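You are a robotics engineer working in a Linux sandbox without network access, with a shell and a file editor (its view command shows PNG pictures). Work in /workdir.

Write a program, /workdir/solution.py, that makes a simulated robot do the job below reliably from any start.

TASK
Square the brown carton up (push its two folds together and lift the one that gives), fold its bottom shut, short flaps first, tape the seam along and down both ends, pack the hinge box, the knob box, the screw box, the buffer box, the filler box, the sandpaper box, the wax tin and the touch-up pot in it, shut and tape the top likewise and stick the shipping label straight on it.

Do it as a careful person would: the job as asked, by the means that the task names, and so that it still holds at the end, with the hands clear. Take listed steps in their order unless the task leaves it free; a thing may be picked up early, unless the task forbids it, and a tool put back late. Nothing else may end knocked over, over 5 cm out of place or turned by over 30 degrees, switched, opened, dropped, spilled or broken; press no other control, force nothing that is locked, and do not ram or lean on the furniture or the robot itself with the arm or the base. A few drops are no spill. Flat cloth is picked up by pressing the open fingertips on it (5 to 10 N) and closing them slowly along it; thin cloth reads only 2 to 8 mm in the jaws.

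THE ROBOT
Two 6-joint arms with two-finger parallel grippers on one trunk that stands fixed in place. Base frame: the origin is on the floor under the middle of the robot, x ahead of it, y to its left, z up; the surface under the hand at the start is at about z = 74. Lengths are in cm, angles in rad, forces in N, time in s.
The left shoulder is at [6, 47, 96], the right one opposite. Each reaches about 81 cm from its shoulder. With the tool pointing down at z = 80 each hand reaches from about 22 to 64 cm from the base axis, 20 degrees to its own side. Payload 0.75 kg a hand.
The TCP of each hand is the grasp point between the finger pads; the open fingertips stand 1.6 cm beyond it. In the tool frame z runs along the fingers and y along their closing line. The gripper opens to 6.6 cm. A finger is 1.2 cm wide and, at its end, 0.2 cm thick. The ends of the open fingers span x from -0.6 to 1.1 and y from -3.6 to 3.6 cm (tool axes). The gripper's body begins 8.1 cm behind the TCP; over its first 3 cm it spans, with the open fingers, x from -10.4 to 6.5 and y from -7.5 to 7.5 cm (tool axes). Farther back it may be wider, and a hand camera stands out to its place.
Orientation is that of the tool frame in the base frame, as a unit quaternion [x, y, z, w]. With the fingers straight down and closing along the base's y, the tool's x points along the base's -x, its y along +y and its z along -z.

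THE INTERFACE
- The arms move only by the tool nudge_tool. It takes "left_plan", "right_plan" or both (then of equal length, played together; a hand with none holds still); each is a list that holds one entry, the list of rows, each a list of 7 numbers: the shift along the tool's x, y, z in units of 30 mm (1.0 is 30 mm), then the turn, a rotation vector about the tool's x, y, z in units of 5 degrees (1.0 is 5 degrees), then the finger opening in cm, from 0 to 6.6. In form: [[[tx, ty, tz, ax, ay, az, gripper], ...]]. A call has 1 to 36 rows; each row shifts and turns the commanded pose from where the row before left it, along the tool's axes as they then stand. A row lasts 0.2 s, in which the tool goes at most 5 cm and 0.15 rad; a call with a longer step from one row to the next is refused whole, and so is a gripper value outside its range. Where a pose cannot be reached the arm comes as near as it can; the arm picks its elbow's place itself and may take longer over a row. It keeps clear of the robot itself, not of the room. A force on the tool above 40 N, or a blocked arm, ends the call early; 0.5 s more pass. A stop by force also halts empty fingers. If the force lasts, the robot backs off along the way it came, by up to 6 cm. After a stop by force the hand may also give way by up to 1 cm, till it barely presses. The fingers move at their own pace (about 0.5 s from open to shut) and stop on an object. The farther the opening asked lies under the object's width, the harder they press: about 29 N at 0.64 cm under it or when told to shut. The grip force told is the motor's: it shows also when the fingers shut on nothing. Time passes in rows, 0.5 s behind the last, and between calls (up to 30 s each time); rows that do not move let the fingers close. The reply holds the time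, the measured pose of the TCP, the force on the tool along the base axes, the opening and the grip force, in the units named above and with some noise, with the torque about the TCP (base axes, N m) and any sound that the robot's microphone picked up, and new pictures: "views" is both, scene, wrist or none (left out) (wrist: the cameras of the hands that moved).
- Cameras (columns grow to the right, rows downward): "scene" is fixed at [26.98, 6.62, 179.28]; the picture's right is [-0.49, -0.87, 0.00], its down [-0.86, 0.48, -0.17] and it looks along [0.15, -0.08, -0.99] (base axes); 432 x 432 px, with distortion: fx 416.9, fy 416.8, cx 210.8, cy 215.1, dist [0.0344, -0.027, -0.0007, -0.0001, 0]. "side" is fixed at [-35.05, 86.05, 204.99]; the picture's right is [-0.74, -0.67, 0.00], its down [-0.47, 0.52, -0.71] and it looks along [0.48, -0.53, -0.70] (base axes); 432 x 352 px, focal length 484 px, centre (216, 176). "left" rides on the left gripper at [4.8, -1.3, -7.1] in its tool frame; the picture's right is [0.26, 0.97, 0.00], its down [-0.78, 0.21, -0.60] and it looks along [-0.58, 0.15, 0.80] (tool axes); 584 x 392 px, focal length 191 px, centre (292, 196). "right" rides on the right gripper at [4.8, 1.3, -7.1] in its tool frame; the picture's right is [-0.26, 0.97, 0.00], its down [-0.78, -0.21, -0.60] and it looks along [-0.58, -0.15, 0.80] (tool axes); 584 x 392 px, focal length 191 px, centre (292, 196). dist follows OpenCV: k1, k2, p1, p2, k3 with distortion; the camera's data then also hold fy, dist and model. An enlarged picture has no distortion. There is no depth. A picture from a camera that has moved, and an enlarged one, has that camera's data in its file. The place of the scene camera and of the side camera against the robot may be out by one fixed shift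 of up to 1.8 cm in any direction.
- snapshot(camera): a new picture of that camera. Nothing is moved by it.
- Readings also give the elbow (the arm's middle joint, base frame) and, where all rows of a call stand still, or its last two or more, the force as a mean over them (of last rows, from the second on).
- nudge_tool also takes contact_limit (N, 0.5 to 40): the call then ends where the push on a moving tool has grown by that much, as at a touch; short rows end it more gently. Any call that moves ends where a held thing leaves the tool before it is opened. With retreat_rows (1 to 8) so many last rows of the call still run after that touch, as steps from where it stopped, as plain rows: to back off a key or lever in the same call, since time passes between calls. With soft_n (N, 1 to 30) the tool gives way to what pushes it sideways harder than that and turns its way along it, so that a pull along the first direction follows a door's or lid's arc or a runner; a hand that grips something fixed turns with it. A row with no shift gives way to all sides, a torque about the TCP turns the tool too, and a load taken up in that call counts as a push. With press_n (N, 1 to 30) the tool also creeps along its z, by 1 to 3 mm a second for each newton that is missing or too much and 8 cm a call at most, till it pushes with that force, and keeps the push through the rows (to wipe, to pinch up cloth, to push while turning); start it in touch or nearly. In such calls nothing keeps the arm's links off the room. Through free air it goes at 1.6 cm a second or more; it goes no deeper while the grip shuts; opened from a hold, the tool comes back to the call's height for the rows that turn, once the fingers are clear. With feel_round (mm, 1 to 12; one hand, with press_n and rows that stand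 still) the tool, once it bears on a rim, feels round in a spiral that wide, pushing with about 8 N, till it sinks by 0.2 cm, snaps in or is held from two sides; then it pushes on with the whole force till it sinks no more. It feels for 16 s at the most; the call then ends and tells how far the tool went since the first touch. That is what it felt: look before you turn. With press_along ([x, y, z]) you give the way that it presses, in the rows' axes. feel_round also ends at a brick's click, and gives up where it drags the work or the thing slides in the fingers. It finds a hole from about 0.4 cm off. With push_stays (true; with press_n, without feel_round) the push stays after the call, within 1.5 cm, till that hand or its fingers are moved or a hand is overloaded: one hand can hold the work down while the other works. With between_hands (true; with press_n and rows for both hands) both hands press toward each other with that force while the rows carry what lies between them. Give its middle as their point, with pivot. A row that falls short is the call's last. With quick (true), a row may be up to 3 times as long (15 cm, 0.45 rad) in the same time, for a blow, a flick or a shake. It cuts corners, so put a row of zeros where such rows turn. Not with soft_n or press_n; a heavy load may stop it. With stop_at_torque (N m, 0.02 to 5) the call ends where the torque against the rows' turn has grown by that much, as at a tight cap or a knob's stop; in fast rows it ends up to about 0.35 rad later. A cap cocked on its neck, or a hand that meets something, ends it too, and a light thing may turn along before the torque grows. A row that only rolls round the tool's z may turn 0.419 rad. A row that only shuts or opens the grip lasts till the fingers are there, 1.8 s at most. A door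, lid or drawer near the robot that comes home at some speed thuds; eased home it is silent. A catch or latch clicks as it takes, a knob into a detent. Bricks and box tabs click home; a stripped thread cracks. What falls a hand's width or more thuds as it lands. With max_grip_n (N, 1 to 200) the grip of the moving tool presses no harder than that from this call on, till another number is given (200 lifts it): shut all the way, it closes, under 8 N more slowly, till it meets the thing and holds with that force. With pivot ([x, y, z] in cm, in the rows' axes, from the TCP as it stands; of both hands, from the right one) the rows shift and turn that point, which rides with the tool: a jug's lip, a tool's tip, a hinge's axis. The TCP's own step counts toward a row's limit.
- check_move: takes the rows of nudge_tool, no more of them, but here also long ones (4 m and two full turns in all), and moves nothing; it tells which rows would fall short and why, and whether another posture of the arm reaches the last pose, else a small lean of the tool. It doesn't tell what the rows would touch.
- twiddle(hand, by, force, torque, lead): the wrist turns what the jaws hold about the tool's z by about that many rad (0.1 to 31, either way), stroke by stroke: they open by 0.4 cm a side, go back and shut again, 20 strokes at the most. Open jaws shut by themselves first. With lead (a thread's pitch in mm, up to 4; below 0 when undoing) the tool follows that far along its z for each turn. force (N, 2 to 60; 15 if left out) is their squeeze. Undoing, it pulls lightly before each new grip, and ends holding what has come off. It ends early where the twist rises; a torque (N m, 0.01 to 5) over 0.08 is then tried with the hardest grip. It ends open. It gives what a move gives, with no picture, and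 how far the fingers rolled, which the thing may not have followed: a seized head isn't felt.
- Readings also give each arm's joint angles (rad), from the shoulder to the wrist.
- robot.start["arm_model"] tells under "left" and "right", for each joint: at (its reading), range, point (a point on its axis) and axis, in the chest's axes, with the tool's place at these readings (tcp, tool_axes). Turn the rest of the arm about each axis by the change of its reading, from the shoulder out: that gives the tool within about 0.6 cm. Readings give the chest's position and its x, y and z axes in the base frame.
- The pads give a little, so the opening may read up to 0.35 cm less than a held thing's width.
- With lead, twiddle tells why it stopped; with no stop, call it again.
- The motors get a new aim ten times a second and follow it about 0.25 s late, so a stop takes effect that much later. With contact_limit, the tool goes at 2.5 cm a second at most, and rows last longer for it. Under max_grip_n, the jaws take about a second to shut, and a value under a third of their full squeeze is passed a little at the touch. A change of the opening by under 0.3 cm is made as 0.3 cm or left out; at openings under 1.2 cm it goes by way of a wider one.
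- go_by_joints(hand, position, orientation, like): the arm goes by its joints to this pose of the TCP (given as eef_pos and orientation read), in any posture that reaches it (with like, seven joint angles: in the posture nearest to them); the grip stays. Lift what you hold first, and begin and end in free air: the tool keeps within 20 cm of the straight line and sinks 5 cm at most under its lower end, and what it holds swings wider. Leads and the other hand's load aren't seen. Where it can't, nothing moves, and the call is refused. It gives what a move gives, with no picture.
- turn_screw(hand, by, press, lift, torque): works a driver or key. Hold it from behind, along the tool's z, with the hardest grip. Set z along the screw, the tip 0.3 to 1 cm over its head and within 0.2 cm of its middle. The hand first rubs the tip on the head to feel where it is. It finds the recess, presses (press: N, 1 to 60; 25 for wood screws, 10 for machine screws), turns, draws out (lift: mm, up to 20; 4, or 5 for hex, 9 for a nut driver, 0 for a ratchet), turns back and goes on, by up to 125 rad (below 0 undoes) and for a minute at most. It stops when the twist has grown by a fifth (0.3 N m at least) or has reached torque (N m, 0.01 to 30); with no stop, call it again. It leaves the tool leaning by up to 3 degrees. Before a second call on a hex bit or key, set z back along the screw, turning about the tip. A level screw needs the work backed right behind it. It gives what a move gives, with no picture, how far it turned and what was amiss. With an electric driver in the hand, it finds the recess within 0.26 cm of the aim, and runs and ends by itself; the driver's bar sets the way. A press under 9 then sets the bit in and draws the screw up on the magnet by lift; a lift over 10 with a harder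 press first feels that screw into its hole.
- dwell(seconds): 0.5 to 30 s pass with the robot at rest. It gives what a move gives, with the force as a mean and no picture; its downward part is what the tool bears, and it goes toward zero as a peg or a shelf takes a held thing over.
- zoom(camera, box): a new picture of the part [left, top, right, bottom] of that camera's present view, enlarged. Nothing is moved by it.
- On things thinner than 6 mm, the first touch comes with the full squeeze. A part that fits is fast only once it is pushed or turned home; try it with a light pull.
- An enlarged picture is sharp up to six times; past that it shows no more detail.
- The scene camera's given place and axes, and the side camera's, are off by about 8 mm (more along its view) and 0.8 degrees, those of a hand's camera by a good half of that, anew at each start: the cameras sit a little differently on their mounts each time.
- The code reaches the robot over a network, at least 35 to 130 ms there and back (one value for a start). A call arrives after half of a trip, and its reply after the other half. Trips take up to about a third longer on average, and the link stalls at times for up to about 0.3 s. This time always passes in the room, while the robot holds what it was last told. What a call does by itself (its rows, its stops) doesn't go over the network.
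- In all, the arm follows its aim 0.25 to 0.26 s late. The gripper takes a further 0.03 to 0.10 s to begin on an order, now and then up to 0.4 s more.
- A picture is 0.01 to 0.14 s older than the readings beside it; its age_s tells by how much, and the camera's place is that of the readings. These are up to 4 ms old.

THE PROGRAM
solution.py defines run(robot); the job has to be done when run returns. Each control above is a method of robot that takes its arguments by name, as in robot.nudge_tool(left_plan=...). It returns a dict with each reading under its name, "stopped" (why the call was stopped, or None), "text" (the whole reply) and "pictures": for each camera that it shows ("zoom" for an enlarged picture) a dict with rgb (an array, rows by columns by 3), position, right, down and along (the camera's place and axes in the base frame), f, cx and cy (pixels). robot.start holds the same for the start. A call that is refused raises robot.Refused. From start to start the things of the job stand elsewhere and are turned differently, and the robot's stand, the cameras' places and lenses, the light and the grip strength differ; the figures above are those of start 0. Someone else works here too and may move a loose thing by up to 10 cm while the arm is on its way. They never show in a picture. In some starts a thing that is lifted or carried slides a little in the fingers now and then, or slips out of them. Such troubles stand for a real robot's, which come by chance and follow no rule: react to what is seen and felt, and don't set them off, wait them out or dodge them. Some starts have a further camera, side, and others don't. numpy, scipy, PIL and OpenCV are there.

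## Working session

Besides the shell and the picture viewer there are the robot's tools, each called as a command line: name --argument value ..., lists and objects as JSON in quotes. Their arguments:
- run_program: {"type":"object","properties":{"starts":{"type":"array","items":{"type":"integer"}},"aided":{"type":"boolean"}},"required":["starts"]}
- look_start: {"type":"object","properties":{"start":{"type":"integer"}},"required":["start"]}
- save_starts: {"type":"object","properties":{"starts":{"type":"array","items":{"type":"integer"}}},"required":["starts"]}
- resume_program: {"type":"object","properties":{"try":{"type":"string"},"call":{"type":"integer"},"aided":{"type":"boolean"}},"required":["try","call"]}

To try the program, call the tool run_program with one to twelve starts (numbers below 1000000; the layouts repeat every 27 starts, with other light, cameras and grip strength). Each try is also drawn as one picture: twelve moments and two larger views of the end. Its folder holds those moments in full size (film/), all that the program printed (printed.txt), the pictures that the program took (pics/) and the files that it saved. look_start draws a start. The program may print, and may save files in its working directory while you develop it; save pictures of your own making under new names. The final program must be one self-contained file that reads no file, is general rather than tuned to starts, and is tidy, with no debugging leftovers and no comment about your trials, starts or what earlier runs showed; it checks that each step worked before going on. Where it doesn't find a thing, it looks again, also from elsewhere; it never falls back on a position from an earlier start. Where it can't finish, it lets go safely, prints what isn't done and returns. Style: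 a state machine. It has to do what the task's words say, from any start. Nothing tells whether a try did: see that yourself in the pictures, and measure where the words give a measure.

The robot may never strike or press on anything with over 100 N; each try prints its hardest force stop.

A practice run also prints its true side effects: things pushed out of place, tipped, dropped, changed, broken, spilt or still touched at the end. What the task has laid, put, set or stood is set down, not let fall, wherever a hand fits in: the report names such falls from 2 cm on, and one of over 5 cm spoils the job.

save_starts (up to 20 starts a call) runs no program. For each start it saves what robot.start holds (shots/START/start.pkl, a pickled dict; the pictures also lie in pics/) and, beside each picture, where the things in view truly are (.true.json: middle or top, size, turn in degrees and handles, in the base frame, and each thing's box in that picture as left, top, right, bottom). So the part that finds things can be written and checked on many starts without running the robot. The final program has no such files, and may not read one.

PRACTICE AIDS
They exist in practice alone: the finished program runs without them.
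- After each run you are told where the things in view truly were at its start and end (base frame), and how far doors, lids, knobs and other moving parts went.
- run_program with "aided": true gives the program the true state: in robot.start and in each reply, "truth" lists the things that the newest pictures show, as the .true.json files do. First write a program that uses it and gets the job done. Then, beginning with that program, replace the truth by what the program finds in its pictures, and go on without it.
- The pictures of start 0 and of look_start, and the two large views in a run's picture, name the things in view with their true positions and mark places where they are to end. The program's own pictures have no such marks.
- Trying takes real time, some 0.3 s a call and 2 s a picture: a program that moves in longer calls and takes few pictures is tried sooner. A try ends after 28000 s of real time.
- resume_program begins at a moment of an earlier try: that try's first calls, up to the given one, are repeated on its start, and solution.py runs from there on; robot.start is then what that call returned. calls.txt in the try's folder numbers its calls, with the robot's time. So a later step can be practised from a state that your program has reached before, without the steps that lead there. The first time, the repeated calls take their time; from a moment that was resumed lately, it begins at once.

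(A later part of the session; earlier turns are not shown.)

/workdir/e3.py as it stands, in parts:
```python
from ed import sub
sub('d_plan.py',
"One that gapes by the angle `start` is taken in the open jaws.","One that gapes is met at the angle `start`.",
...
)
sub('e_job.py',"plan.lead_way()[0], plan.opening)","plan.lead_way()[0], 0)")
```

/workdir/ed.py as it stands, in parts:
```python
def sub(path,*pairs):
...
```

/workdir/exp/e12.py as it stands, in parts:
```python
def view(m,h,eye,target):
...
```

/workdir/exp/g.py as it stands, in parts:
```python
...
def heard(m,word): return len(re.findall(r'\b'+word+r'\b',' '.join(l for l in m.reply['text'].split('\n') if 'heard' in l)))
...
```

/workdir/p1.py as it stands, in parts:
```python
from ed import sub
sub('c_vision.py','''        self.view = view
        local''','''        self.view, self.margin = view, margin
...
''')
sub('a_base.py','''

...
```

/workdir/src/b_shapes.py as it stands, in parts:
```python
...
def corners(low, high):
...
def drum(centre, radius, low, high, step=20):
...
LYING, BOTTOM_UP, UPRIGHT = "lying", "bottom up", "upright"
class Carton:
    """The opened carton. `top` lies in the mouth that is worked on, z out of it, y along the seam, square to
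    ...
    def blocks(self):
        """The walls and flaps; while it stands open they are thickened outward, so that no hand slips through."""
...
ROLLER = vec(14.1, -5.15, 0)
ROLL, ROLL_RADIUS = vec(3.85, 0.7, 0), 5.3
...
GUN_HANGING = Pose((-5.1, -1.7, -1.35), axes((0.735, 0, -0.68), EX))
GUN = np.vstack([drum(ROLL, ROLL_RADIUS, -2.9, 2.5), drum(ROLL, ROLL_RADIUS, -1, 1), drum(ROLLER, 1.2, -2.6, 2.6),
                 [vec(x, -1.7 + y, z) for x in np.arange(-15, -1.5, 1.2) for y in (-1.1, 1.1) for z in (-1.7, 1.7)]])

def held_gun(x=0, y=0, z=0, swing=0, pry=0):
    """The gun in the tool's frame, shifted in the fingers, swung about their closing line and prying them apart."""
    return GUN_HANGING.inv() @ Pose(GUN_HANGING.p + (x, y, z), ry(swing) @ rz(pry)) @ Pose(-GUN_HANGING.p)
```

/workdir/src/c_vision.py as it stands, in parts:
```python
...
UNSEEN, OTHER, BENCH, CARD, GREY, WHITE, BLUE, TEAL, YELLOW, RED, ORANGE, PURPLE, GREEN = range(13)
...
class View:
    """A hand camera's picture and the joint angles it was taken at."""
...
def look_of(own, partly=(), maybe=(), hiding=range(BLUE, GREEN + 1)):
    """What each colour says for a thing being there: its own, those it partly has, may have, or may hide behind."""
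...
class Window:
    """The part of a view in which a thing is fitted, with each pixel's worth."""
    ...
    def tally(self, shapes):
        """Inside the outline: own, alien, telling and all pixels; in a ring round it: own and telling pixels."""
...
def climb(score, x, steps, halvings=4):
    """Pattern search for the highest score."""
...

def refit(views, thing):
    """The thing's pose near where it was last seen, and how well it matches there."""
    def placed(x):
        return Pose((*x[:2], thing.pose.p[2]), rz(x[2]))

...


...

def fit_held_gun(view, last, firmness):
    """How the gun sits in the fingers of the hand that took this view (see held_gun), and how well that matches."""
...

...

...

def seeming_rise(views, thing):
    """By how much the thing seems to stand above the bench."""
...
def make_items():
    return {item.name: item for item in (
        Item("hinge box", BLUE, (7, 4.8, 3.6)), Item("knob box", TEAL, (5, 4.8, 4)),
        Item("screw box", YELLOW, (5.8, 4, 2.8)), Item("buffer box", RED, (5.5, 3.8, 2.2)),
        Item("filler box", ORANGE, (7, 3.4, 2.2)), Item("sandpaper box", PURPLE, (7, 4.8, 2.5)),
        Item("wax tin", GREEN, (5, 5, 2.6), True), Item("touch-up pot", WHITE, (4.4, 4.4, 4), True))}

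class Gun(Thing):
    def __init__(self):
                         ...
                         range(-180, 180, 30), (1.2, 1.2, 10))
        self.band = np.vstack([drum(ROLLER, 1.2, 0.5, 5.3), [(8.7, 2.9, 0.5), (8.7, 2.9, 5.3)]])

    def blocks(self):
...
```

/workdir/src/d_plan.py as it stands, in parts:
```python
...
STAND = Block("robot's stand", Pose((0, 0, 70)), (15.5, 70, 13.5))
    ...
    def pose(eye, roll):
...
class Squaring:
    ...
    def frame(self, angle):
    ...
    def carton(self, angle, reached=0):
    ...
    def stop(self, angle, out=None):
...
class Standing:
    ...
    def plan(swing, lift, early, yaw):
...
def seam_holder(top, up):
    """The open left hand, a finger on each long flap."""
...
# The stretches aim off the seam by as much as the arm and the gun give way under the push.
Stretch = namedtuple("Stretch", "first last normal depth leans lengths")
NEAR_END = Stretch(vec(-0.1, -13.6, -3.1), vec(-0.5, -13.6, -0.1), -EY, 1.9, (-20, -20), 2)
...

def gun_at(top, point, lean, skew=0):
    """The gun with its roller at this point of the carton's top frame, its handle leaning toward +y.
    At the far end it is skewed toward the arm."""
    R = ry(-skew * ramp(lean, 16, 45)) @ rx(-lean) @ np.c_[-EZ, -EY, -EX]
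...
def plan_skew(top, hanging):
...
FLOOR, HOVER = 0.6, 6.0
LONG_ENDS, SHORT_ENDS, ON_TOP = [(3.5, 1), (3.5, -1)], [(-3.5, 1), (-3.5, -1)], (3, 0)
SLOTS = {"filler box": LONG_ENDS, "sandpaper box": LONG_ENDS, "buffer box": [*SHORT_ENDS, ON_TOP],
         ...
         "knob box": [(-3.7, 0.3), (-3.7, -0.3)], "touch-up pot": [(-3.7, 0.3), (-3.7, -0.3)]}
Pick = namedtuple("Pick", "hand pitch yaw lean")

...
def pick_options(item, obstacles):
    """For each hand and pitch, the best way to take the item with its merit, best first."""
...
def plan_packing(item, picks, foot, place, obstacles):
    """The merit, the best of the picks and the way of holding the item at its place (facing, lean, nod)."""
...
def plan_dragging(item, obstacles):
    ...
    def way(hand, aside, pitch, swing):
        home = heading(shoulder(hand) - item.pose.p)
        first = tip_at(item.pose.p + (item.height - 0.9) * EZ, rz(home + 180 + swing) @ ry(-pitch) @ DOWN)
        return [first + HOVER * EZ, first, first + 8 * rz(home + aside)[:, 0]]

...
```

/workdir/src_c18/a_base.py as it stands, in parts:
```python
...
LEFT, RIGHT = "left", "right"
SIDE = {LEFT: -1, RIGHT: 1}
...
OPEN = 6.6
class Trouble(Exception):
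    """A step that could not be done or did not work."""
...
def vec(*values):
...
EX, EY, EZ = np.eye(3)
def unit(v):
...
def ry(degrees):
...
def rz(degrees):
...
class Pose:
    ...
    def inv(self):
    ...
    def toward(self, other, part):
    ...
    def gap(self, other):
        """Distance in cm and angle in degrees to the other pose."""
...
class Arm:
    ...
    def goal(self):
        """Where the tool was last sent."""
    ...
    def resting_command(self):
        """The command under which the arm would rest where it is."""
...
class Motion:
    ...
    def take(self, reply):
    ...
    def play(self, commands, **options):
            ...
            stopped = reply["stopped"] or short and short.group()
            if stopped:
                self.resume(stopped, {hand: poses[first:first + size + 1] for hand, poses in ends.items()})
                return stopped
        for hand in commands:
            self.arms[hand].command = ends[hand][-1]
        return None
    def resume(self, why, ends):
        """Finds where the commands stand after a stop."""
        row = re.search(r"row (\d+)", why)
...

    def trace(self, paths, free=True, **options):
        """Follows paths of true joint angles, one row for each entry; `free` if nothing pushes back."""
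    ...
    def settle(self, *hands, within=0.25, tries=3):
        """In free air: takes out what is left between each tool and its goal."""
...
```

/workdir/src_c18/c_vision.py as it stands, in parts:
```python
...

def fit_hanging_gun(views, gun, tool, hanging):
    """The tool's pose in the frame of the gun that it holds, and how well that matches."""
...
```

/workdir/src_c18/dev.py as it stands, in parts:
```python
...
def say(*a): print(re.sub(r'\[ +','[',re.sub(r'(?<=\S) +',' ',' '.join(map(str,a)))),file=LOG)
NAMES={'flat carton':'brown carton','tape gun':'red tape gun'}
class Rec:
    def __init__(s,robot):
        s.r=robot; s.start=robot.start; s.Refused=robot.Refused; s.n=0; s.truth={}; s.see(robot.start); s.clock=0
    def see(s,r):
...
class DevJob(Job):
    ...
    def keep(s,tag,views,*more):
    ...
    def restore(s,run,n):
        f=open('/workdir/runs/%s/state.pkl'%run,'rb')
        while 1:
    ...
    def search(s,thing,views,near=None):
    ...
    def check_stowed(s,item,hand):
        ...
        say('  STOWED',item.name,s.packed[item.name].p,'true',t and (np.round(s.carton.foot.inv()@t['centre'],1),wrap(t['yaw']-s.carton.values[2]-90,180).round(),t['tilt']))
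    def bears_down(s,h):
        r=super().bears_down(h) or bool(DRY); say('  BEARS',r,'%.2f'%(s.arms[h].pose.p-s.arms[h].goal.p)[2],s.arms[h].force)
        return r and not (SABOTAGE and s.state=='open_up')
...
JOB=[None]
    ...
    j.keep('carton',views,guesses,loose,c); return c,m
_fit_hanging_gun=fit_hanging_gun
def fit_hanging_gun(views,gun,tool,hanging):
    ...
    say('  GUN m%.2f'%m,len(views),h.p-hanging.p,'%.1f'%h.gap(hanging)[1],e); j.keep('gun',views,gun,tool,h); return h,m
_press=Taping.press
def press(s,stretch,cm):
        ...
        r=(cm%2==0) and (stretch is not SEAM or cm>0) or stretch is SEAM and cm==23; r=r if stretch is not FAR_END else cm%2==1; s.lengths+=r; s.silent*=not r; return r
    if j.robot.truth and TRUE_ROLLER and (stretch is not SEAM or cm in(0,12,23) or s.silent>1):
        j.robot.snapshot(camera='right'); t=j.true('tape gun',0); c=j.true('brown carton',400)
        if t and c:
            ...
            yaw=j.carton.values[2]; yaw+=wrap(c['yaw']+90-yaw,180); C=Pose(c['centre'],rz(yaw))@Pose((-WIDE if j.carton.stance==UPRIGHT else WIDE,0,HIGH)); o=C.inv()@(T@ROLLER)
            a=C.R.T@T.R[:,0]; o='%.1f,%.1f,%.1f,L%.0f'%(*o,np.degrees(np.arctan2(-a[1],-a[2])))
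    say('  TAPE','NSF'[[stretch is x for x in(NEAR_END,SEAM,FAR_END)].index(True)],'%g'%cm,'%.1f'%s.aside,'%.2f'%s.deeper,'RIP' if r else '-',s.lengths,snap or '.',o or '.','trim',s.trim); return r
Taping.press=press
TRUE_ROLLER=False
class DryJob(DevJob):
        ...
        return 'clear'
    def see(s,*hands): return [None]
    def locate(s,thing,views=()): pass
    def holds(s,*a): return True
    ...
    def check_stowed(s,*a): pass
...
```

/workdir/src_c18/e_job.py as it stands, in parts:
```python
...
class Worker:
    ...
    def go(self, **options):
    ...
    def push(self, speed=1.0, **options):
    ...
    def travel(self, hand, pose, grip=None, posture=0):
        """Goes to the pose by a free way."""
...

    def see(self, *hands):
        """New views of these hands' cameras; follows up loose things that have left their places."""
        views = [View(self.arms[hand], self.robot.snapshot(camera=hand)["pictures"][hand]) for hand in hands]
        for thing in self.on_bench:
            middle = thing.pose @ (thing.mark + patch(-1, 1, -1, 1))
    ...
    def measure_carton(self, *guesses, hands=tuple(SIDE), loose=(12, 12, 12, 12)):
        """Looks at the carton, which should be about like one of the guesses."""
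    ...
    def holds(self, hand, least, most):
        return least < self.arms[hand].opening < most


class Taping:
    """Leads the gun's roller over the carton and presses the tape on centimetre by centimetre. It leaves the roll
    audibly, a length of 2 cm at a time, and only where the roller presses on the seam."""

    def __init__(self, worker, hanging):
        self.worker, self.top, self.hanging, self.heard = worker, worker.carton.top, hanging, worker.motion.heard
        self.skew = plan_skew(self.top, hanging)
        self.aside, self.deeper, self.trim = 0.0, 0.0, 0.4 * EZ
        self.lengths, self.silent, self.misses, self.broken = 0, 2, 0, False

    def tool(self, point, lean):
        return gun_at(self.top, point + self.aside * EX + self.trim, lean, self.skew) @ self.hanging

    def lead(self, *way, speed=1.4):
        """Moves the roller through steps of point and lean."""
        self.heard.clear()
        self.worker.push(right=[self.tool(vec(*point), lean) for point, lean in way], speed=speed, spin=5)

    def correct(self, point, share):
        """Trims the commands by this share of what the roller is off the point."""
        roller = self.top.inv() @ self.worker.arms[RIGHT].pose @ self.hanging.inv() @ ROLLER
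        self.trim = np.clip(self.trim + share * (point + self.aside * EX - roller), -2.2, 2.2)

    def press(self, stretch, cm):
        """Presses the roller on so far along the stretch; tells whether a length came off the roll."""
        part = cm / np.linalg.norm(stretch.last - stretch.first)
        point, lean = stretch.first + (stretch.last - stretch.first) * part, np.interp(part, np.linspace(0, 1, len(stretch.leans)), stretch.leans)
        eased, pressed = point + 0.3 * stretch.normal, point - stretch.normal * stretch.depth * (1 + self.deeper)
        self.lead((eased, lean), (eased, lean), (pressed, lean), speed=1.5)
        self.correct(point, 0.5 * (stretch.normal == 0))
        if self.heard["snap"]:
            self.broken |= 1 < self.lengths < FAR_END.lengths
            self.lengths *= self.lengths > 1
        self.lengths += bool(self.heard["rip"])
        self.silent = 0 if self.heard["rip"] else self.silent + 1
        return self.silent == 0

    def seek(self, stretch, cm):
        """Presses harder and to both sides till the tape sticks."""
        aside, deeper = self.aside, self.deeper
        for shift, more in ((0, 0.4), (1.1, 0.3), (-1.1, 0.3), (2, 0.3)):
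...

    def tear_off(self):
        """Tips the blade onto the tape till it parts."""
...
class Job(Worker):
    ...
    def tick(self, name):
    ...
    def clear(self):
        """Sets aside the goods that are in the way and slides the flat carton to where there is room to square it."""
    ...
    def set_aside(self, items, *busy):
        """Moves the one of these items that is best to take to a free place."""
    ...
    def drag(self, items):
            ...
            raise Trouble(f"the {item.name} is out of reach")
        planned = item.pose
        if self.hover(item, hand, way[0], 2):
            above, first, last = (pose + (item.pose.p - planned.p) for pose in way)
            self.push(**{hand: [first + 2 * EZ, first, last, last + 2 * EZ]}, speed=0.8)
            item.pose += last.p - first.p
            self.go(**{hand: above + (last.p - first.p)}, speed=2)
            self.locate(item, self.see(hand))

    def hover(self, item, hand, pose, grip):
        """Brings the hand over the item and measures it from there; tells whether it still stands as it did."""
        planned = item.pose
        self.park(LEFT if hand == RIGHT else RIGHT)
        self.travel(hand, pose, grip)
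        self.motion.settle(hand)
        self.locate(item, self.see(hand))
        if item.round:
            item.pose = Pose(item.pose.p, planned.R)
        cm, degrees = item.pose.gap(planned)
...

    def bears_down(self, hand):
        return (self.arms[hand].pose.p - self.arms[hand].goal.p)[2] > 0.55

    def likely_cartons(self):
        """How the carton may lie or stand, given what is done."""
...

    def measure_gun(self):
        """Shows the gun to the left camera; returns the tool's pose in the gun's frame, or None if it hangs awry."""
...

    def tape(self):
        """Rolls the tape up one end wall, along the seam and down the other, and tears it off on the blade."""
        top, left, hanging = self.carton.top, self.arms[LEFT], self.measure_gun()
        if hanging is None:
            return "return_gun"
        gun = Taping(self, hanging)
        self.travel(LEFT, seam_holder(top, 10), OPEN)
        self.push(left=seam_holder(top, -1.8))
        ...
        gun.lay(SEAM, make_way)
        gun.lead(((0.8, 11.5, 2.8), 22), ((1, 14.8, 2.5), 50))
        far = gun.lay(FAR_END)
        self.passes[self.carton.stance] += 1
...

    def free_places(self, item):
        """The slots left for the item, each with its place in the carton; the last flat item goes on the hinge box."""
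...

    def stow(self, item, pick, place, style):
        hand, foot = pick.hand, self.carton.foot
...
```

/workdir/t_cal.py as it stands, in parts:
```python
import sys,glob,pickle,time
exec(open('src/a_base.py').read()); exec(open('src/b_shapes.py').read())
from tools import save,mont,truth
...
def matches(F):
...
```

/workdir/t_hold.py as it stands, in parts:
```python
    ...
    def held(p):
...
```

```bash
cd /workdir && cat > /tmp/e2.py <<'EOF'
import sys; sys.path.insert(0,'/workdir')
from ed import sub
sub('a_base.py',
('''        """Finds where the commands stand after a stop."""''','''    def trace('''),
'''        """Finds where the commands stand after a stop; a hard one also resets that of the hand at rest."""
        row = re.search(r"row (\\d+)", why)
        for hand, arm in self.arms.items():
            if hand in ends or "the measured one" in why:
                arm.command, arm.aim = arm.reported, arm.joints.copy()
        for hand, poses in ends.items():
            arm = self.arms[hand]
            k = min(int(row.group(1)), len(poses) - 1) if row else 0
            if "out of reach" in why:
                arm.command = arm.resting_command() if hand + " hand out of reach" in self.reply["text"] else poses[k]
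            elif row and "row's line" in why:
                way = poses[k].p - poses[k - 1].p
                arm.command = poses[k]
                if np.linalg.norm(way) > 0.02:
                    arm.command = poses[k] + unit(way) * (unit(way) @ (arm.reported.p - poses[k].p))

''')
sub('c_vision.py',('def fit_held_gun','def seeming_rise'),
'''def fit_held_gun(view, last):
    """How the gun sits in the fingers of the hand that took this view (see held_gun), and how well that matches."""
    tool = view.arm.pose
    view.pose = tool @ view.seat @ view.arm.mount
    whole, red = (Window(view, look_of(colours, hiding=()), tool @ held_gun() @ np.vstack(GUN_IN_VIEW), 1)
                  for colours in ([RED, ORANGE, CARD], [RED]))

    def score(x):
        roll, hub, handle = (tool @ held_gun(*x) @ part for part in GUN_IN_VIEW)
        return (whole.score([roll, handle]) + red.score([hub, handle])) / red.weight - 300 * (x[0] ** 2 + x[1] ** 2)

    seat = climb(score, last, (0.3, 0.2, 2, 2), 3)[1]
    own, _, _, area, _, _ = red.tally([tool @ held_gun(*seat) @ part for part in GUN_IN_VIEW[1:]])
    return seat, own / max(area, 1)


''')
sub('b_shapes.py',('''

def held_gun(''',None),
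'''HUB = ROLL + vec(-0.75, 0.1, 0.2)
GUN_IN_VIEW = drum(HUB, ROLL_RADIUS, -2.9, 2.5, 10), drum(HUB, 3.65, 2.5, 2.5, 10), corners((-9.75, -2.7, -1.2), (-3, -0.8, 1.8))


def held_gun(x=0, y=0, swing=0, pry=0):
    """The gun in the tool's frame: shifted in the fingers, swung about their closing line and prying them apart."""
    return GUN_HANGING.inv() @ Pose(GUN_HANGING.p + (x, y, 0), ry(swing) @ rz(pry)) @ Pose(-GUN_HANGING.p)
''')
sub('c_vision.py','''        self.band = np.vstack([drum(ROLLER, 1.2, 0.5, 5.3), [(8.7, 2.9, 0.5), (8.7, 2.9, 5.3)]])
''','')
sub('d_plan.py',('Stretch = namedtuple','''

def gun_at'''),
'''Stretch = namedtuple("Stretch", "first last normal depth leans lengths retries")
RETRIES = ((0, 0.4), (1, 0.3), (-1, 0.3))
NEAR_END = Stretch(vec(-0.5, -13.6, -3.1), vec(-0.6, -13.6, -0.1), -EY, 2.1, (-20, -20), 2, RETRIES)
SEAM = Stretch(vec(-0.35, -12, 1.4), vec(0.1, 10.8, 1.4), EZ, 0.8, (-12, -12, -5, 16), 14, RETRIES)
FAR_END = Stretch(vec(0.4, 13.6, 0.3), vec(0.4, 13.6, -3.7), EY, 1.7, (66, 66), 17, RETRIES[:1])
''')
sub('e_job.py',
'''        if stopped:
            raise (NoWay if "out of reach" in stopped else Trouble)(stopped)
''','''        if stopped:
            raise (NoWay if "out of reach" in stopped else Trouble)(stopped)
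        if arm.load is None:
            self.motion.settle(hand, within=1.5, tries=1)
''',
('class Taping:','''    def tear_off'''),
'''class Taping:
    """Leads the gun's roller over the carton and presses the tape on centimetre by centimetre. It leaves the roll
    audibly, a length of 2 cm at a time, and only where the roller presses on the seam."""

    def __init__(self, worker):
        self.worker, self.top, self.heard, self.arm = worker, worker.carton.top, worker.motion.heard, worker.arms[RIGHT]
        self.seat, self.hanging, self.skew = np.zeros(4), GUN_HANGING, 0
        self.aside, self.deeper, self.trim = 0.0, 0.0, 0.4 * EZ
        self.lengths, self.silent, self.misses, self.broken = 0, 2, 0, False

    def tool(self, point, lean):
        return gun_at(self.top, point + self.aside * EX + self.trim, lean, self.skew) @ self.hanging

    def lead(self, *way, speed=1.4):
        """Moves the roller through steps of point and lean."""
        self.heard.clear()
        self.worker.push(right=[self.tool(vec(*point), lean) for point, lean in way], speed=speed, spin=5)

    def watch(self):
        """Follows the gun as it swings in the fingers; tells whether the camera shows it there."""
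        seat, match = fit_held_gun(self.worker.snap(RIGHT), self.seat)
        if match > 0.4:
            self.seat, self.hanging = seat, self.hanging.toward(held_gun(*seat[:3]).inv(), 0.8)
        return match > 0.4

    def roller(self, gun):
        """Where the roller is in the carton's top frame, given the gun in the tool's frame."""
        return self.top.inv() @ self.arm.pose @ gun @ ROLLER

    def correct(self, point, share):
        """Trims the commands by this share of what the roller is off the point."""
        self.trim = np.clip(self.trim + share * (point + self.aside * EX - self.roller(self.hanging.inv())), -2.2, 2.2)

    def press(self, stretch, cm):
        """Presses the roller on so far along the stretch; tells whether a length came off the roll."""
        part = cm / np.linalg.norm(stretch.last - stretch.first)
        point = stretch.first + (stretch.last - stretch.first) * part
        lean = np.interp(part, np.linspace(0, 1, len(stretch.leans)), stretch.leans)
        eased, pressed = point + 0.3 * stretch.normal, point - stretch.normal * stretch.depth * (1 + self.deeper)
        self.lead((eased, lean), (eased, lean), (pressed, lean), speed=1.5)
        self.correct(point, 0.5 * (stretch.normal == 0))
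        self.watch()
        if self.heard["snap"]:
            self.broken |= 1 < self.lengths < FAR_END.lengths
            self.lengths *= self.lengths > 1
        self.lengths += bool(self.heard["rip"])
        self.silent = 0 if self.heard["rip"] else self.silent + 1
        return self.silent == 0

    def seek(self, stretch, cm):
        """Presses harder and to both sides till the tape sticks."""
        aside, deeper = self.aside, self.deeper
        for shift, more in stretch.retries:
            self.aside, self.deeper = aside + shift, max(deeper, more)
            if self.press(stretch, cm):
                self.misses = 0
                return True
        self.aside, self.deeper, self.silent, self.misses = aside, deeper, 0, self.misses + 1
        if self.misses > 2 and stretch is not FAR_END:
            raise Trouble("the tape does not stick")
        return False

    def at_end(self):
        """Whether the tape is as far down the far wall as it should go."""
        return self.lengths >= FAR_END.lengths or self.roller(held_gun(*self.seat))[2] < -4.7

    def lay(self, stretch, halfway=None):
        """Tapes the stretch, going back where a length is overdue; returns how many lengths it has laid there."""
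        length, cm, before, self.deeper = round(np.linalg.norm(stretch.last - stretch.first)), 0, self.lengths, 0
        self.lead((stretch.first + 1.2 * stretch.normal, stretch.leans[0]))
        self.correct(stretch.first + 1.2 * stretch.normal, 0.7)
        while cm <= length:
            if halfway and cm > length / 2:
                halfway = halfway()
            if not self.press(stretch, cm) and self.silent > 2:
                back = max(cm - 1, 0)
                cm = back if self.seek(stretch, back) else cm
            if stretch is FAR_END and cm and self.at_end():
                break
            cm += 1
        else:
            if self.lengths < stretch.lengths and self.silent:
                self.seek(stretch, length + 0.4)
        return self.lengths - before

''',
'''    def see(self, *hands):
        """New views of these hands' cameras; follows up loose things that have left their places."""
        views = [View(self.arms[hand], self.robot.snapshot(camera=hand)["pictures"][hand]) for hand in hands]
''','''    def snap(self, hand):
        return View(self.arms[hand], self.robot.snapshot(camera=hand)["pictures"][hand])

    def see(self, *hands):
        """New views of these hands' cameras; follows up loose things that have left their places."""
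        views = [self.snap(hand) for hand in hands]
''',
('    def measure_gun(self):','''        self.travel(LEFT, seam_holder(top, 10), OPEN)'''),
'''    def tape(self):
        """Rolls the tape up one end wall, along the seam and down the other, and tears it off on the blade."""
        top, left, gun = self.carton.top, self.arms[LEFT], Taping(self)
        self.travel(RIGHT, gun.tool(vec(0, -9, 9), 5))
        if not gun.watch() or abs(gun.seat[2]) > 11:
            return "return_gun"
''',
'''        gun.lead(((0.8, 11.5, 2.8), 22), ((1, 14.8, 2.5), 50))
''','''        gun.skew = plan_skew(top, gun.hanging)
        gun.lead(((0.2, 11.5, 2.8), 22), ((0.4, 14.8, 2.5), 50))
''')
sub('dev.py',('_fit_hanging_gun=fit_hanging_gun','_press=Taping.press'),
'''_fit_held_gun=fit_held_gun
def fit_held_gun(view,last):
    j=JOB[0]; x,m=_fit_held_gun(view,last); j.held=x,m
    if not last.any(): say('  GUN m%.2f'%m,x)
    if m<.45 or not last.any(): j.keep('gun',[view],last,x)
    return x,m
''',
'''    if j.robot.truth and TRUE_ROLLER and (stretch is not SEAM or cm in(0,12,23) or s.silent>1):
        j.robot.snapshot(camera='right'); t=''','''    if j.robot.truth and TRUE_ROLLER and (stretch is not SEAM or cm in(0,6,12,18,23) or s.silent>1):
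        t=''',
'''o='%.1f,%.1f,%.1f,L%.0f'%(*o,np.degrees(np.arctan2(-a[1],-a[2])))''','''o='%.1f,%.1f,%.1f,s%.0f'%(*o,s.seat[2])''',
''''trim',s.trim); return r''',''''trim',s.trim,'seat',s.seat,'m%.2f'%j.held[1],'est',s.roller(held_gun(*s.seat))); return r''',
('    def fit_hanging_gun(views','    def refit'),
'''    def fit_held_gun(view,last): return vec(0,0,float(os.environ.get('SWING',0))*last.any()+1e-3,0),1
''',
'''    def see(s,*hands): return [None]
''','''    def snap(s,hand): return None
    def see(s,*hands): return [None]
''')
EOF
python3 /tmp/e2.py && ./mk.sh x0.py; cat x0.py dry.py; grep -n "band" src/*.py
```

```text
STOP_AT=None
import os,sys,runpy,pickle,subprocess
if sys.argv[1]=='one':
    k=sys.argv[2]; os.environ['DRY']=k
    class R:
        start=pickle.load(open('/workdir/shots/%s/start.pkl'%k,'rb'))
        class Refused(Exception): pass
        def __getattr__(s,n): return lambda **k: {}
    os.makedirs('/tmp/dry/'+k,exist_ok=True); os.chdir('/tmp/dry/'+k)
    runpy.run_path('/workdir/solution.py')['run'](R())
else:
    from concurrent.futures import ThreadPoolExecutor
    ks=range(27) if sys.argv[1]=='all' else sys.argv[1].split(',')
    list(ThreadPoolExecutor(2).map(lambda k:subprocess.run([sys.executable,'/workdir/dry.py','one',str(k)],env=dict(os.environ,OMP_NUM_THREADS='1',OPENBLAS_NUM_THREADS='1')),ks))
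src/c_vision.py:63:    rgb = np.hstack([np.dstack([view.colour_at(points, band) for band in cv2.split(view.rgb)]) for view in views])
```

```bash
cd /workdir && for d in runs/08[5-9]* runs/09*; do if grep -q "CARTON fold_short upright" $d/log.txt 2>/dev/null; then echo "${d#runs/} $(grep -E 'STOWED (knob|touch)' $d/log.txt | sed -E 's/ *STOWED ([a-z]+)[^[]*\[([^]]*)\] true \(array\(\[([^]]*)\]\), [^(]*\(([^)]*)\), ([^)]*)\)/\1 est \2 true \3 yaw \4 t \5;/' | tr -d '\n' | sed 's/ ,/,/g') $(grep -E 'CARTON fold_(short|long) upright' $d/log.txt | head -2 | sed -E 's/.*flaps (\[[^]]*\]).*/\1/' | tr '\n' ' ') $(awk '/^STATE pack/{p=1} p&&/fold_short/&&/g[0-9]/{a[++n]=$0} END{for(i=1;i<=n;i++) if(a[i]~/g[0-3]\.[0-9] r/){print a[i];exit}}' $d/log.txt | grep -oE 'g[0-9]\.[0-9]' | tr '\n' ' ')"; fi; done | cut -c1-300
```

```text
088_start29 knob est -3.36 2.47 0.6  true -3.5, 2.7, 2.7 yaw -2.0 t 7;touch est -3.51 -2.42 0.6  true -3.4, -2.3, 2.9 yaw -77.0 t 3; [85.0, 85.8, 0.2, 0.2] [88.0, 88.0, 53.1, 53.0]  g3.1 g3.3 
089_start30 knob est -3.36 2.45 0.6  true -3., 2.4, 2.8 yaw 84.0 t 8;touch est -3.4 -2.4 0.6 true -2.9, -2.5, 2.7 yaw -75.0 t 11; [87.7, 85.8, 0.2, 0.2] [88.5, 88.5, 53.1, 53.0]  g3.1 g2.9 
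089_start38 knob est -3.74 2.23 0.6  true -3.4, 2., 2.7 yaw 0.0 t 6;touch est -3.9 -2.87 0.6  true -3.2, -3.1, 2.6 yaw -60.0 t 8; [85.0, 87.7, -0.2, 0.3] [88.1, 88.1, 53.1, 53.1]  g2.7 g3.4 
089_start43 knob est -3.37 0.61 0.6  true -3.7, 0.6, 3.8 yaw -11.0 t 35;touch est -3.19 -5.45 0.6  true -3.3, -4.9, 2.9 yaw -78.0 t 88; [65.0, 86.2, 0.5, 0.2] [65.1, 86.3, 1.2, 1.3]  g3.0 g5.0 
089_start49 knob est -3.51 2.69 0.6  true -4.3, 2.7, 2.7 yaw -5.0 t 6;touch est -3.48 -2.3 0.6  true -4.3, -2.3, 2.7 yaw -15.0 t 5; [85.8, 76.6, 0.2, 0.3]  
092_start108 knob est -3.47 2.21 0.6  true -3.3, 2.1, 2.6 yaw 89.0 t 6;touch est -3.89 -2.12 0.6  true -3.6, -2., 2.4 yaw -42.0 t 0; [85.8, 76.6, -1.1, 0.1] [85.8, 76.6, 3.7, 1.3]  g3.3 g3.1 
092_start114 knob est -3.3 -1.47 0.6  true -3.4, -2., 2.6 yaw -88.0 t 5;touch est -3.39 2.69 0.6  true -3.3, 2.6, 2.7 yaw 72.0 t 2; [87.7, 83.6, -0.0, 0.3] [88.4, 88.3, 53.1, 52.6]  g3.1 g2.7 
092_start128 knob est -3.31 2.1 0.6  true -3.6, 1.8, 2.6 yaw 88.0 t 6;touch est -3.99 -2.95 0.6  true -4., -3.2, 2.6 yaw 20.0 t 8; [85.7, 87.6, -1.1, 0.2] [88.4, 88.4, 52.9, 53.1]  g3.0 g3.1 
092_start133 knob est -3.49 1.68 0.6  true -3.6, 1.8, 2.7 yaw -0.0 t 6;touch est -3.55 -2.91 0.6  true -3.4, -3., 2.7 yaw 80.0 t 3; [85.0, 83.6, -0.0, 0.2] [85.0, 83.7, -0.0, 0.2]  g3.6 g3.0 
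```

```bash
cd /workdir && cat > t_slot.py <<'EOF'
from t_far import *
for ahead in (0,3):
  c=Carton(UPRIGHT,33+ahead,-5,8); obs=c.blocks()+[STAND]; I=make_items()
  for name,places in (('sandpaper box',[(x,y*7.6,.6) for x in(3.5,-3.5) for y in(1,-1)]),('screw box',[(x,y*8.2,.6) for x in(3.5,-3.5) for y in(1,-1)]+[(3.2,0,4.6),(-3.2,0,4.6)]),('knob box',[(3.7,0,.6),(-3.7,0,.6)]),('touch-up pot',[(3.2,0,4.2),(-3.2,0,4.2)])):
    if ahead and name!='screw box': continue
    for pl in places:
        o=''
        for h in SIDE:
            o+=' %s '%h[0]+''.join('%d'%np.clip(plan_packing(I[name],[(2,Pick(h,p,0,0))],c.foot,pl,obs)[0]-2,0,9) for p in range(-48,49,6)).replace('0','.')
        print(ahead,'%-14s'%name,'%-24s'%(np.round(pl,1),),o)
EOF
python3 t_slot.py; grep -h "PLAN plan_dragging" runs/08[5-9]*/log.txt runs/09*/log.txt | cut -c1-90 | sort | uniq -c | sort -rn | head; grep -l "PLAN plan_dragging" runs/0[89]*/log.txt
```

```text
0 sandpaper box  [3.5 7.6 0.6]             l ..1223222........ r ..1223222.....1..
0 sandpaper box  [ 3.5 -7.6  0.6]          l .1122121...11.211 r 222223222..111121
0 sandpaper box  [-3.5  7.6  0.6]          l ....1..21........ r 222223222..111222
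0 sandpaper box  [-3.5 -7.6  0.6]          l 2222111....111222 r 222223222..111222
0 screw box      [3.5 8.2 0.6]             l ..1222221........ r ..1222221.....1.1
0 screw box      [ 3.5 -8.2  0.6]          l .1122111...11.2.. r 222222221..111121
0 screw box      [-3.5  8.2  0.6]          l .....1..1........ r 222222221..111222
0 screw box      [-3.5 -8.2  0.6]          l 222211.....111222 r 222222221..111222
0 screw box      [3.2 0.  4.6]             l ......1222222321. r ......12222223221
0 screw box      [-3.2  0.   4.6]          l .......1222223221 r ......12222223221
0 knob box       [3.7 0.  0.6]             l ......2223223221. r ......2223223221.
0 knob box       [-3.7  0.   0.6]          l .......122223221. r ......2223223221.
0 touch-up pot   [3.2 0.  4.2]             l ......2323332211. r ......23233322111
0 touch-up pot   [-3.2  0.   4.2]          l .......2223322111 r ......23233322111
3 screw box      [3.5 8.2 0.6]             l ..11.21.1........ r .11222221....1111
3 screw box      [ 3.5 -8.2  0.6]          l 1222111....1112.1 r 222222221..111222
3 screw box      [-3.5  8.2  0.6]          l ................. r 222222221..111222
3 screw box      [-3.5 -8.2  0.6]          l .2.11........1.2. r 122222221..111222
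3 screw box      [3.2 0.  4.6]             l ......11222223211 r ......12222223211
3 screw box      [-3.2  0.   4.6]          l ........112223221 r ......12222223221
      9   PLAN plan_dragging screw box 2.80 left [59.32 16.85 76.89] 0.2s
      9   PLAN plan_dragging screw box 2.75 left [59.45 16.73 76.89] 0.2s
      3   PLAN plan_dragging wax tin -0.44 left [29.17 31.4 77.28] 0.2s
      2   PLAN plan_dragging screw box 2.79 left [59.33 16.79 76.89] 0.2s
      2   PLAN plan_dragging filler box -0.83 right [44.11 -1.9 76.75] 0.4s
      2   PLAN plan_dragging buffer box -1.61 right [37.76 6.3 76.29] 0.3s
      2   PLAN plan_dragging buffer box -1.61 right [36.67 6.93 76.29] 0.3s
      1   PLAN plan_dragging screw box 3.30 left [56.94 24.1 77.13] 0.2s
      1   PLAN plan_dragging screw box 2.92 left [59.01 17.1 76.89] 0.2s
      1   PLAN plan_dragging screw box 2.81 left [59.27 16.8 76.89] 0.2s
runs/088_start29/log.txt
runs/088_start38/log.txt
runs/091_start86/log.txt
runs/092_start117/log.txt
runs/092_start123/log.txt
```

```bash
cd /workdir && grep -n "plan_dragging" runs/092_start123/log.txt | head -2; awk '/plan_dragging/{n++} n==1' runs/092_start123/log.txt | head -16 | cut -c1-170; grep -h "drag:" runs/088_start29/log.txt | head -4 | cut -c1-170; grep -A14 plan_dragging runs/088_start29/log.txt | grep -E "SEE|SEARCH"; ls runs/092_start123/pics | tail -3
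```

```text
444:  PLAN plan_dragging screw box 2.92 left [59.01 17.1 76.89] 0.2s
460:  PLAN plan_dragging screw box 2.80 left [59.32 16.85 76.89] 0.2s
  PLAN plan_dragging screw box 2.92 left [59.01 17.1 76.89] 0.2s
336 698 drag:1844 l [66.6 12.4 81.2] e[0.1 0.3 -0.7] F[-9 3 3] g2.0
337 699 settle:386 l [66.9 12.4 81.8] e[0.3 0.4 -0.1] F[10 -4 -5] g2.0
338 700 settle:386 l [66.4 12. 81.8] e[-0.2 0. -0.1] F[8 -2 -3] g2.0
  SEE screw box True m0.99 moved 0.1 err [0.3 -0. ] -1
340 705 drag:1849 l [59.5 16.3 77.5] e[-0.2 0.3 -0.4] F[7 -2 -6] g2.0
341 706 drag:1851 l [59.6 16.3 81.6] e[-0.1 0.4 -0.2] F[7 -2 -5] g2.0
  SEARCH screw box True [59.72 15.96] -> [66.88 11.75] [0.6 -0.2] 1
  SEE screw box True m1.00 moved 0.0 err [0.6 -0.2] 1
STATE pack 342 t 706
  PLAN pick_options buffer box [43. 32.] 17 0.3s
  PLAN plan_packing buffer box -5.96 ('left', -6, 0, 0) (1, 15, -8) at [-3.5 8.4 0.6] best pick 2.00 0.9s
  PLAN pick_options screw box [67. 12.] 0 0.3s
  PLAN plan_packing screw box -inf None None at [-3.5 8.2 0.6] best pick -9.00 0.0s
  PLAN pick_options screw box [67. 12.] 0 0.3s
  PLAN plan_setting_aside screw box -inf None [67. 12.] -> None 0.3s
570 1018 drag:1834 l [65.5 21.1 81.8] e[0.2 0.1 -0.1] F[2 -2 2] g2.0
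573 1024 drag:1839 l [57.9 24.5 78.1] e[0.1 0.3 0.2] F[6 -3 -5] g2.0
574 1026 drag:1841 l [57.7 24.5 82. ] e[-0. 0.3 0.1] F[0 1 -4] g2.0
  SEE screw box True m1.00 moved 0.2 err [-0.1 -0.4] 0
  SEE screw box True m1.00 moved 0.4 err [-0. -0.3] -0
  SEE screw box True m0.99 moved 0.2 err [0.1 -0.5] 0
561_left.png
564_scene.json
564_scene.png
```

```bash
cd /workdir && cat > /tmp/e3.py <<'EOF'
import sys; sys.path.insert(0,'/workdir')
from ed import sub
sub('d_plan.py',('LONG_ENDS, SHORT_ENDS, ON_TOP =','Pick = namedtuple'),
'''LONG_FLATS, SHORT_FLATS = ("filler box", "sandpaper box"), ("buffer box", "wax tin", "screw box")
# The flat goods go to the ends, under the short flaps; the rest is stacked in the middle, clear of the flaps' arcs.
Slot = namedtuple("Slot", "x end names base")
SLOTS = [*(Slot(x, end, LONG_FLATS + SHORT_FLATS, None) for x, end in ((-3.5, 1), (3.5, -1), (3.5, 1), (-3.5, -1))),
         Slot(3.7, 0, ("hinge box",), None), Slot(-3.7, 0, ("knob box",), None),
         Slot(-3.7, 0, SHORT_FLATS, "knob box"), Slot(3.7, 0, ("touch-up pot",), "hinge box")]
''')
sub('e_job.py',('    def free_places(self, item):','    def stow('),
'''    def vacancies(self):
        """The free slots, hardest to reach first, each with the items that it can take now and their places."""
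        free = [slot for slot in SLOTS if slot not in self.filled]
        spare_ends = sum(slot.end != 0 for slot in free) - sum(name not in self.packed for name in LONG_FLATS)
        for slot in [slot for slot in free if not slot.base] or free:
            for item in (self.items[name] for name in slot.names if name not in self.packed):
                if slot.base:
                    x, y, _ = self.packed[slot.base].p - slot.x * EX
                    place = 0.95 * slot.x + np.clip(x, -1.5, 1.5), np.clip(y, -1.2, 1.2), FLOOR + self.items[slot.base].height
                    yield slot, item, place
                elif item.name not in SHORT_FLATS or spare_ends:
                    yield slot, item, (slot.x, slot.end * (11.1 - item.length / 2), FLOOR)

    def pack(self):
        """Packs the next item that can be taken and stowed well, or makes one easier to take."""
        if len(self.packed) == len(self.items):
            self.tick("packing")
            self.measure_carton(self.carton)
            return "fold_short"
        plans, picks = [], {}
        for slot, item, place in self.vacancies():
            obstacles = self.obstacles(item)
            picks[item] = picks[item] if item in picks else pick_options(item, obstacles)
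            merit, pick, style = plan_packing(item, picks[item], self.carton.foot, place, obstacles)
            plans.append((merit - 2 * self.balked[item.name, slot], pick, style, item, slot, place))
            if plans[-1][0] > 2.5:
                break
        merit, pick, style, item, slot, place = max(plans, key=lambda plan: plan[0])
        fresh = set(picks) - self.moved
        if merit < 0.5 and fresh or pick is None:
            self.moved.add(self.set_aside(fresh or picks))
        elif self.pick(item, *pick):
            self.balked[item.name, slot] += 1
            self.stow(item, pick, place, style)
            self.filled.add(slot)
            self.check_stowed(item, pick.hand)
        return "pack"

''',
('''        planned = item.pose
        if self.hover(item, hand, way[0], 2):''','''    def hover('''),
'''        planned = item.pose
        if self.hover(item, hand, way[0], 2):
            before = item.pose
            above, first, last = (pose + (before.p - planned.p) for pose in way)
            self.push(**{hand: first + 1.5 * EZ}, speed=1.5)
            for depth in np.arange(0.7, 3.3, 0.5):
                self.push(**{hand: first + -depth * EZ}, speed=0.6)
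                if self.bears_down(hand, 1.1):
                    break
            self.push(**{hand: last + -depth * EZ}, speed=0.8)
            item.pose += last.p - first.p
            self.push(**{hand: above + (last.p - first.p)}, speed=2)
            self.locate(item, self.see(hand))
            if item.pose.gap(before)[0] < 1:
                raise Trouble(f"the {item.name} does not slide")

''',
'''    def bears_down(self, hand):
        return (self.arms[hand].pose.p - self.arms[hand].goal.p)[2] > 0.55

''','',
'''        return least < self.arms[hand].opening < most
''','''        return least < self.arms[hand].opening < most

    def bears_down(self, hand, cm=0.55):
        """Whether something holds the hand so far over its goal."""
        return (self.arms[hand].pose.p - self.arms[hand].goal.p)[2] > cm
''')
sub('d_plan.py','item.pose.p + (item.height - 0.9) * EZ','item.pose.p + item.height * EZ',
'''[first + HOVER * EZ, first, first + 8 *''','''[first + 5 * EZ, first, first + 8 *''')
sub('dev.py','''    def bears_down(s,h):
        r=super().bears_down(h) or''','''    def bears_down(s,h,*a):
        r=super().bears_down(h,*a) or''')
EOF
python3 /tmp/e3.py && ./mk.sh x0.py && (time ./dr.sh all | grep -v stow:) 2>&1 | tail -40
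```

```text
drag:1891 left/buffer box: 7 10
drag:1891 left/filler box: 26
drag:1891 left/screw box: 15
drag:1894 left/buffer box: 7 10
drag:1894 left/filler box: 26
drag:1894 left/screw box: 15
fetch_gun:2161 right/tape gun: 8 11 16 25 26
pick:1924 left/knob box: 19
pick:1924 left/sandpaper box: 8
stand:2100 left/robot's stand: 2 3 4 5 8 9 12 17 18 19 22 23 24 25
take_label:2344 right/shipping label: 0 1 2 3 4 5 6 7 8 9 10 11 13 14 15 17 18 21 22 23 24
turn_over:2239 right slack: 6 15
turn_over:2239 right/shipping label: 22
turn_over:2239 right/tape gun: 16 26
turn_over:2242 right slack: 6 15
turn_over:2242 right/tape gun: 16 26

real	5m32.382s
user	10m47.248s
sys	0m1.727s
```

```bash
cd /workdir; for k in 7 10 15 26; do echo == $k; awk '/^STATE pack/{p=1} /^STATE fold_short/{p=0} p' /tmp/dry/$k/log.txt | grep -E "plan_packing|plan_setting|plan_drag|^STATE" | awk '/^STATE/{if(l)print l; l=""; next} /plan_packing/{l=$0; next} {if(l)print l; l=""; print}' | sed 's/  PLAN plan_//; s/ best pick//' | cut -c1-110; done; for k in $(seq 0 26); do echo -n "$k:$(grep -c '^STATE pack' /tmp/dry/$k/log.txt)/$(awk '/^STATE pack/{p=1} p&&/PLAN/{s+=substr($NF,1,length($NF)-1)} END{printf "%.0fs", s}' /tmp/dry/$k/log.txt) "; done
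```

```text
== 7
packing filler box 4.47 ('left', -6, 0, 0) (1, 19, -8) at [-3.5 7.6 0.6] 2.00 0.3s
packing wax tin 4.39 ('left', -24, 15, 0) (-1, 19, 0) at [3.5 -8.6 0.6] 2.00 0.4s
packing screw box 3.90 ('left', -30, 180, 0) (1, 19, 8) at [3.5 8.2 0.6] 1.51 0.0s
packing hinge box 5.37 ('left', 6, 0, 0) (1, 19, 0) at [3.7 0. 0.6] 2.00 0.2s
packing knob box 4.84 ('left', 24, 270, 0) (1, 19, 0) at [-3.7 0. 0.6] 2.00 0.4s
packing sandpaper box 0.14 ('left', -12, 168, -17) (-1, 19, -14) at [-3.5 -7.6 0.6] -0.01 0.1s
setting_aside sandpaper box 3.44 ('left', -6, 168, -9) [33. 38.] -> [33. 31.5] 0.9s
packing sandpaper box 4.20 ('left', -36, 0, 0) (-1, 23, 0) at [-3.5 -7.6 0.6] 2.00 0.2s
packing touch-up pot 4.73 ('left', 6, 0, 0) (1, 15, 0) at [3.5 0. 4.2] 2.00 0.5s
packing buffer box -inf None None at [-3.5 0. 4.6] -9.00 0.0s
setting_aside buffer box -inf None [66. 12.] -> None 0.4s
dragging buffer box 3.13 left [57.64 15.87 77.19] 0.2s
packing buffer box 5.25 ('left', 18, 180, 0) (1, 19, 0) at [-3.5 0. 4.6] 1.77 0.1s
== 10
packing sandpaper box 4.41 ('left', -6, 180, 0) (1, 19, -8) at [-3.5 7.6 0.6] 2.00 0.6s
packing wax tin 4.63 ('right', -24, 150, 0) (-1, 19, 0) at [3.5 -8.6 0.6] 1.77 0.6s
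packing hinge box 5.09 ('left', 6, 0, 0) (1, 19, 0) at [3.7 0. 0.6] 2.00 0.2s
packing knob box 4.84 ('left', 24, 90, 0) (1, 19, 0) at [-3.7 0. 0.6] 2.00 0.4s
packing screw box 0.85 ('left', 42, -24, -9) (1, 23, 0) at [-3.5 -8.2 0.6] -0.28 0.3s
packing screw box 0.33 ('left', -30, 168, 17) (1, 19, 8) at [3.5 8.2 0.6] -0.28 0.2s
setting_aside buffer box -inf None [42. 11.] -> None 1.5s
setting_aside screw box 2.62 ('left', -42, 156, 9) [64. 10.] -> [42. 24.] 0.6s
packing screw box 4.54 ('left', -18, 0, 0) (1, 19, 0) at [3.5 8.2 0.6] 2.00 0.5s
packing touch-up pot 4.50 ('left', 30, 30, 0) (1, 19, 0) at [3.5 0. 4.2] 1.85 0.5s
packing buffer box -inf None None at [-3.5 0. 4.6] -9.00 0.0s
setting_aside buffer box -inf None [42. 11.] -> None 1.6s
dragging buffer box 2.61 left [35.74 17.99 77.19] 0.4s
packing buffer box 4.26 ('left', 0, 0, 9) (1, 19, 8) at [-3.5 0. 4.6] 1.40 0.1s
== 15
packing filler box 3.91 ('left', -24, 180, 0) (-1, 19, 0) at [3.5 -7.6 0.6] 2.00 0.3s
packing sandpaper box 4.55 ('left', -6, 180, 0) (1, 19, -8) at [3.5 7.6 0.6] 1.80 0.3s
packing buffer box 3.20 ('left', -30, 180, 0) (-1, 23, -8) at [-3.5 -8.4 0.6] 1.87 0.3s
packing hinge box 5.37 ('left', 6, 0, 0) (1, 19, 0) at [3.7 0. 0.6] 1.93 0.1s
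packing knob box 4.84 ('left', 24, 0, 0) (1, 19, 0) at [-3.7 0. 0.6] 2.00 0.4s
packing screw box -inf None None at [-3.5 8.2 0.6] -9.00 0.0s
setting_aside screw box -inf None [66. 12.] -> None 0.3s
setting_aside wax tin 7.49 ('left', 0, 0, 0) [44. 27.] -> [45. 27.] 0.4s
packing screw box -inf None None at [-3.5 8.2 0.6] -9.00 0.0s
setting_aside screw box -inf None [66. 12.] -> None 0.3s
dragging screw box 3.13 left [58.75 17.11 77.79] 0.2s
packing screw box -2.43 ('left', -6, 180, 9) (1, 15, -8) at [-3.5 8.2 0.6] 1.32 0.7s
setting_aside screw box 6.08 ('left', -6, 180, 9) [59. 16.] -> [49.5 19.5] 0.5s
packing screw box -1.83 ('left', -6, 0, 0) (1, 15, -8) at [-3.5 8.2 0.6] 2.00 0.8s
packing wax tin 5.26 ('left', 18, 15, 0) (1, 19, 0) at [-3.5 0. 4.6] 2.00 0.2s
packing touch-up pot 4.50 ('left', 30, 195, 0) (1, 19, 0) at [3.5 -0. 4.2] 1.85 0.5s
== 26
packing sandpaper box 4.41 ('left', -6, 180, 0) (1, 19, -8) at [-3.5 7.6 0.6] 1.93 0.5s
packing buffer box 3.97 ('left', -24, 12, 0) (-1, 19, 0) at [3.5 -8.4 0.6] 1.30 0.2s
packing wax tin 4.63 ('left', -24, 75, 0) (1, 19, 0) at [3.5 8.6 0.6] 2.00 0.6s
packing hinge box 5.37 ('left', 6, 0, 0) (1, 19, 0) at [3.7 0. 0.6] 2.00 0.2s
packing knob box 4.84 ('left', 24, 180, 0) (1, 19, 0) at [-3.7 0. 0.6] 2.00 0.4s
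packing filler box -inf None None at [-3.5 -7.6 0.6] -9.00 0.0s
setting_aside filler box -inf None [64. 8.] -> None 0.3s
dragging filler box 2.71 left [57.91 2.8 77.43] 0.2s
packing filler box -inf None None at [-3.5 -7.6 0.6] -9.00 0.0s
setting_aside filler box -inf None [59. 2.] -> None 0.4s
dragging filler box 3.18 left [52.24 8.59 77.19] 0.3s
packing filler box 2.27 ('left', -18, 12, -9) (-1, 19, -8) at [-3.5 -7.6 0.6] 1.40 0.2s
packing screw box 5.31 ('left', 12, 0, 0) (1, 19, 0) at [-3.5 0. 4.6] 2.00 0.2s
packing touch-up pot 4.73 ('left', 6, 0, 0) (1, 15, 0) at [3.5 0. 4.2] 2.00 0.5s
0:9/6s 1:9/6s 2:9/7s 3:9/7s 4:9/12s 5:9/6s 6:10/18s 7:11/15s 8:9/9s 9:9/7s 10:11/34s 11:9/7s 12:9/6s 13:9/8s 14:9/6s 15:12/30s 16:9/8s 17:10/9s 18:9/6s 19:9/7s 20:9/7s 21:9/6s 22:9/7s 23:9/9s 24:9/6s 25:9/9s 26:11/11s 
```

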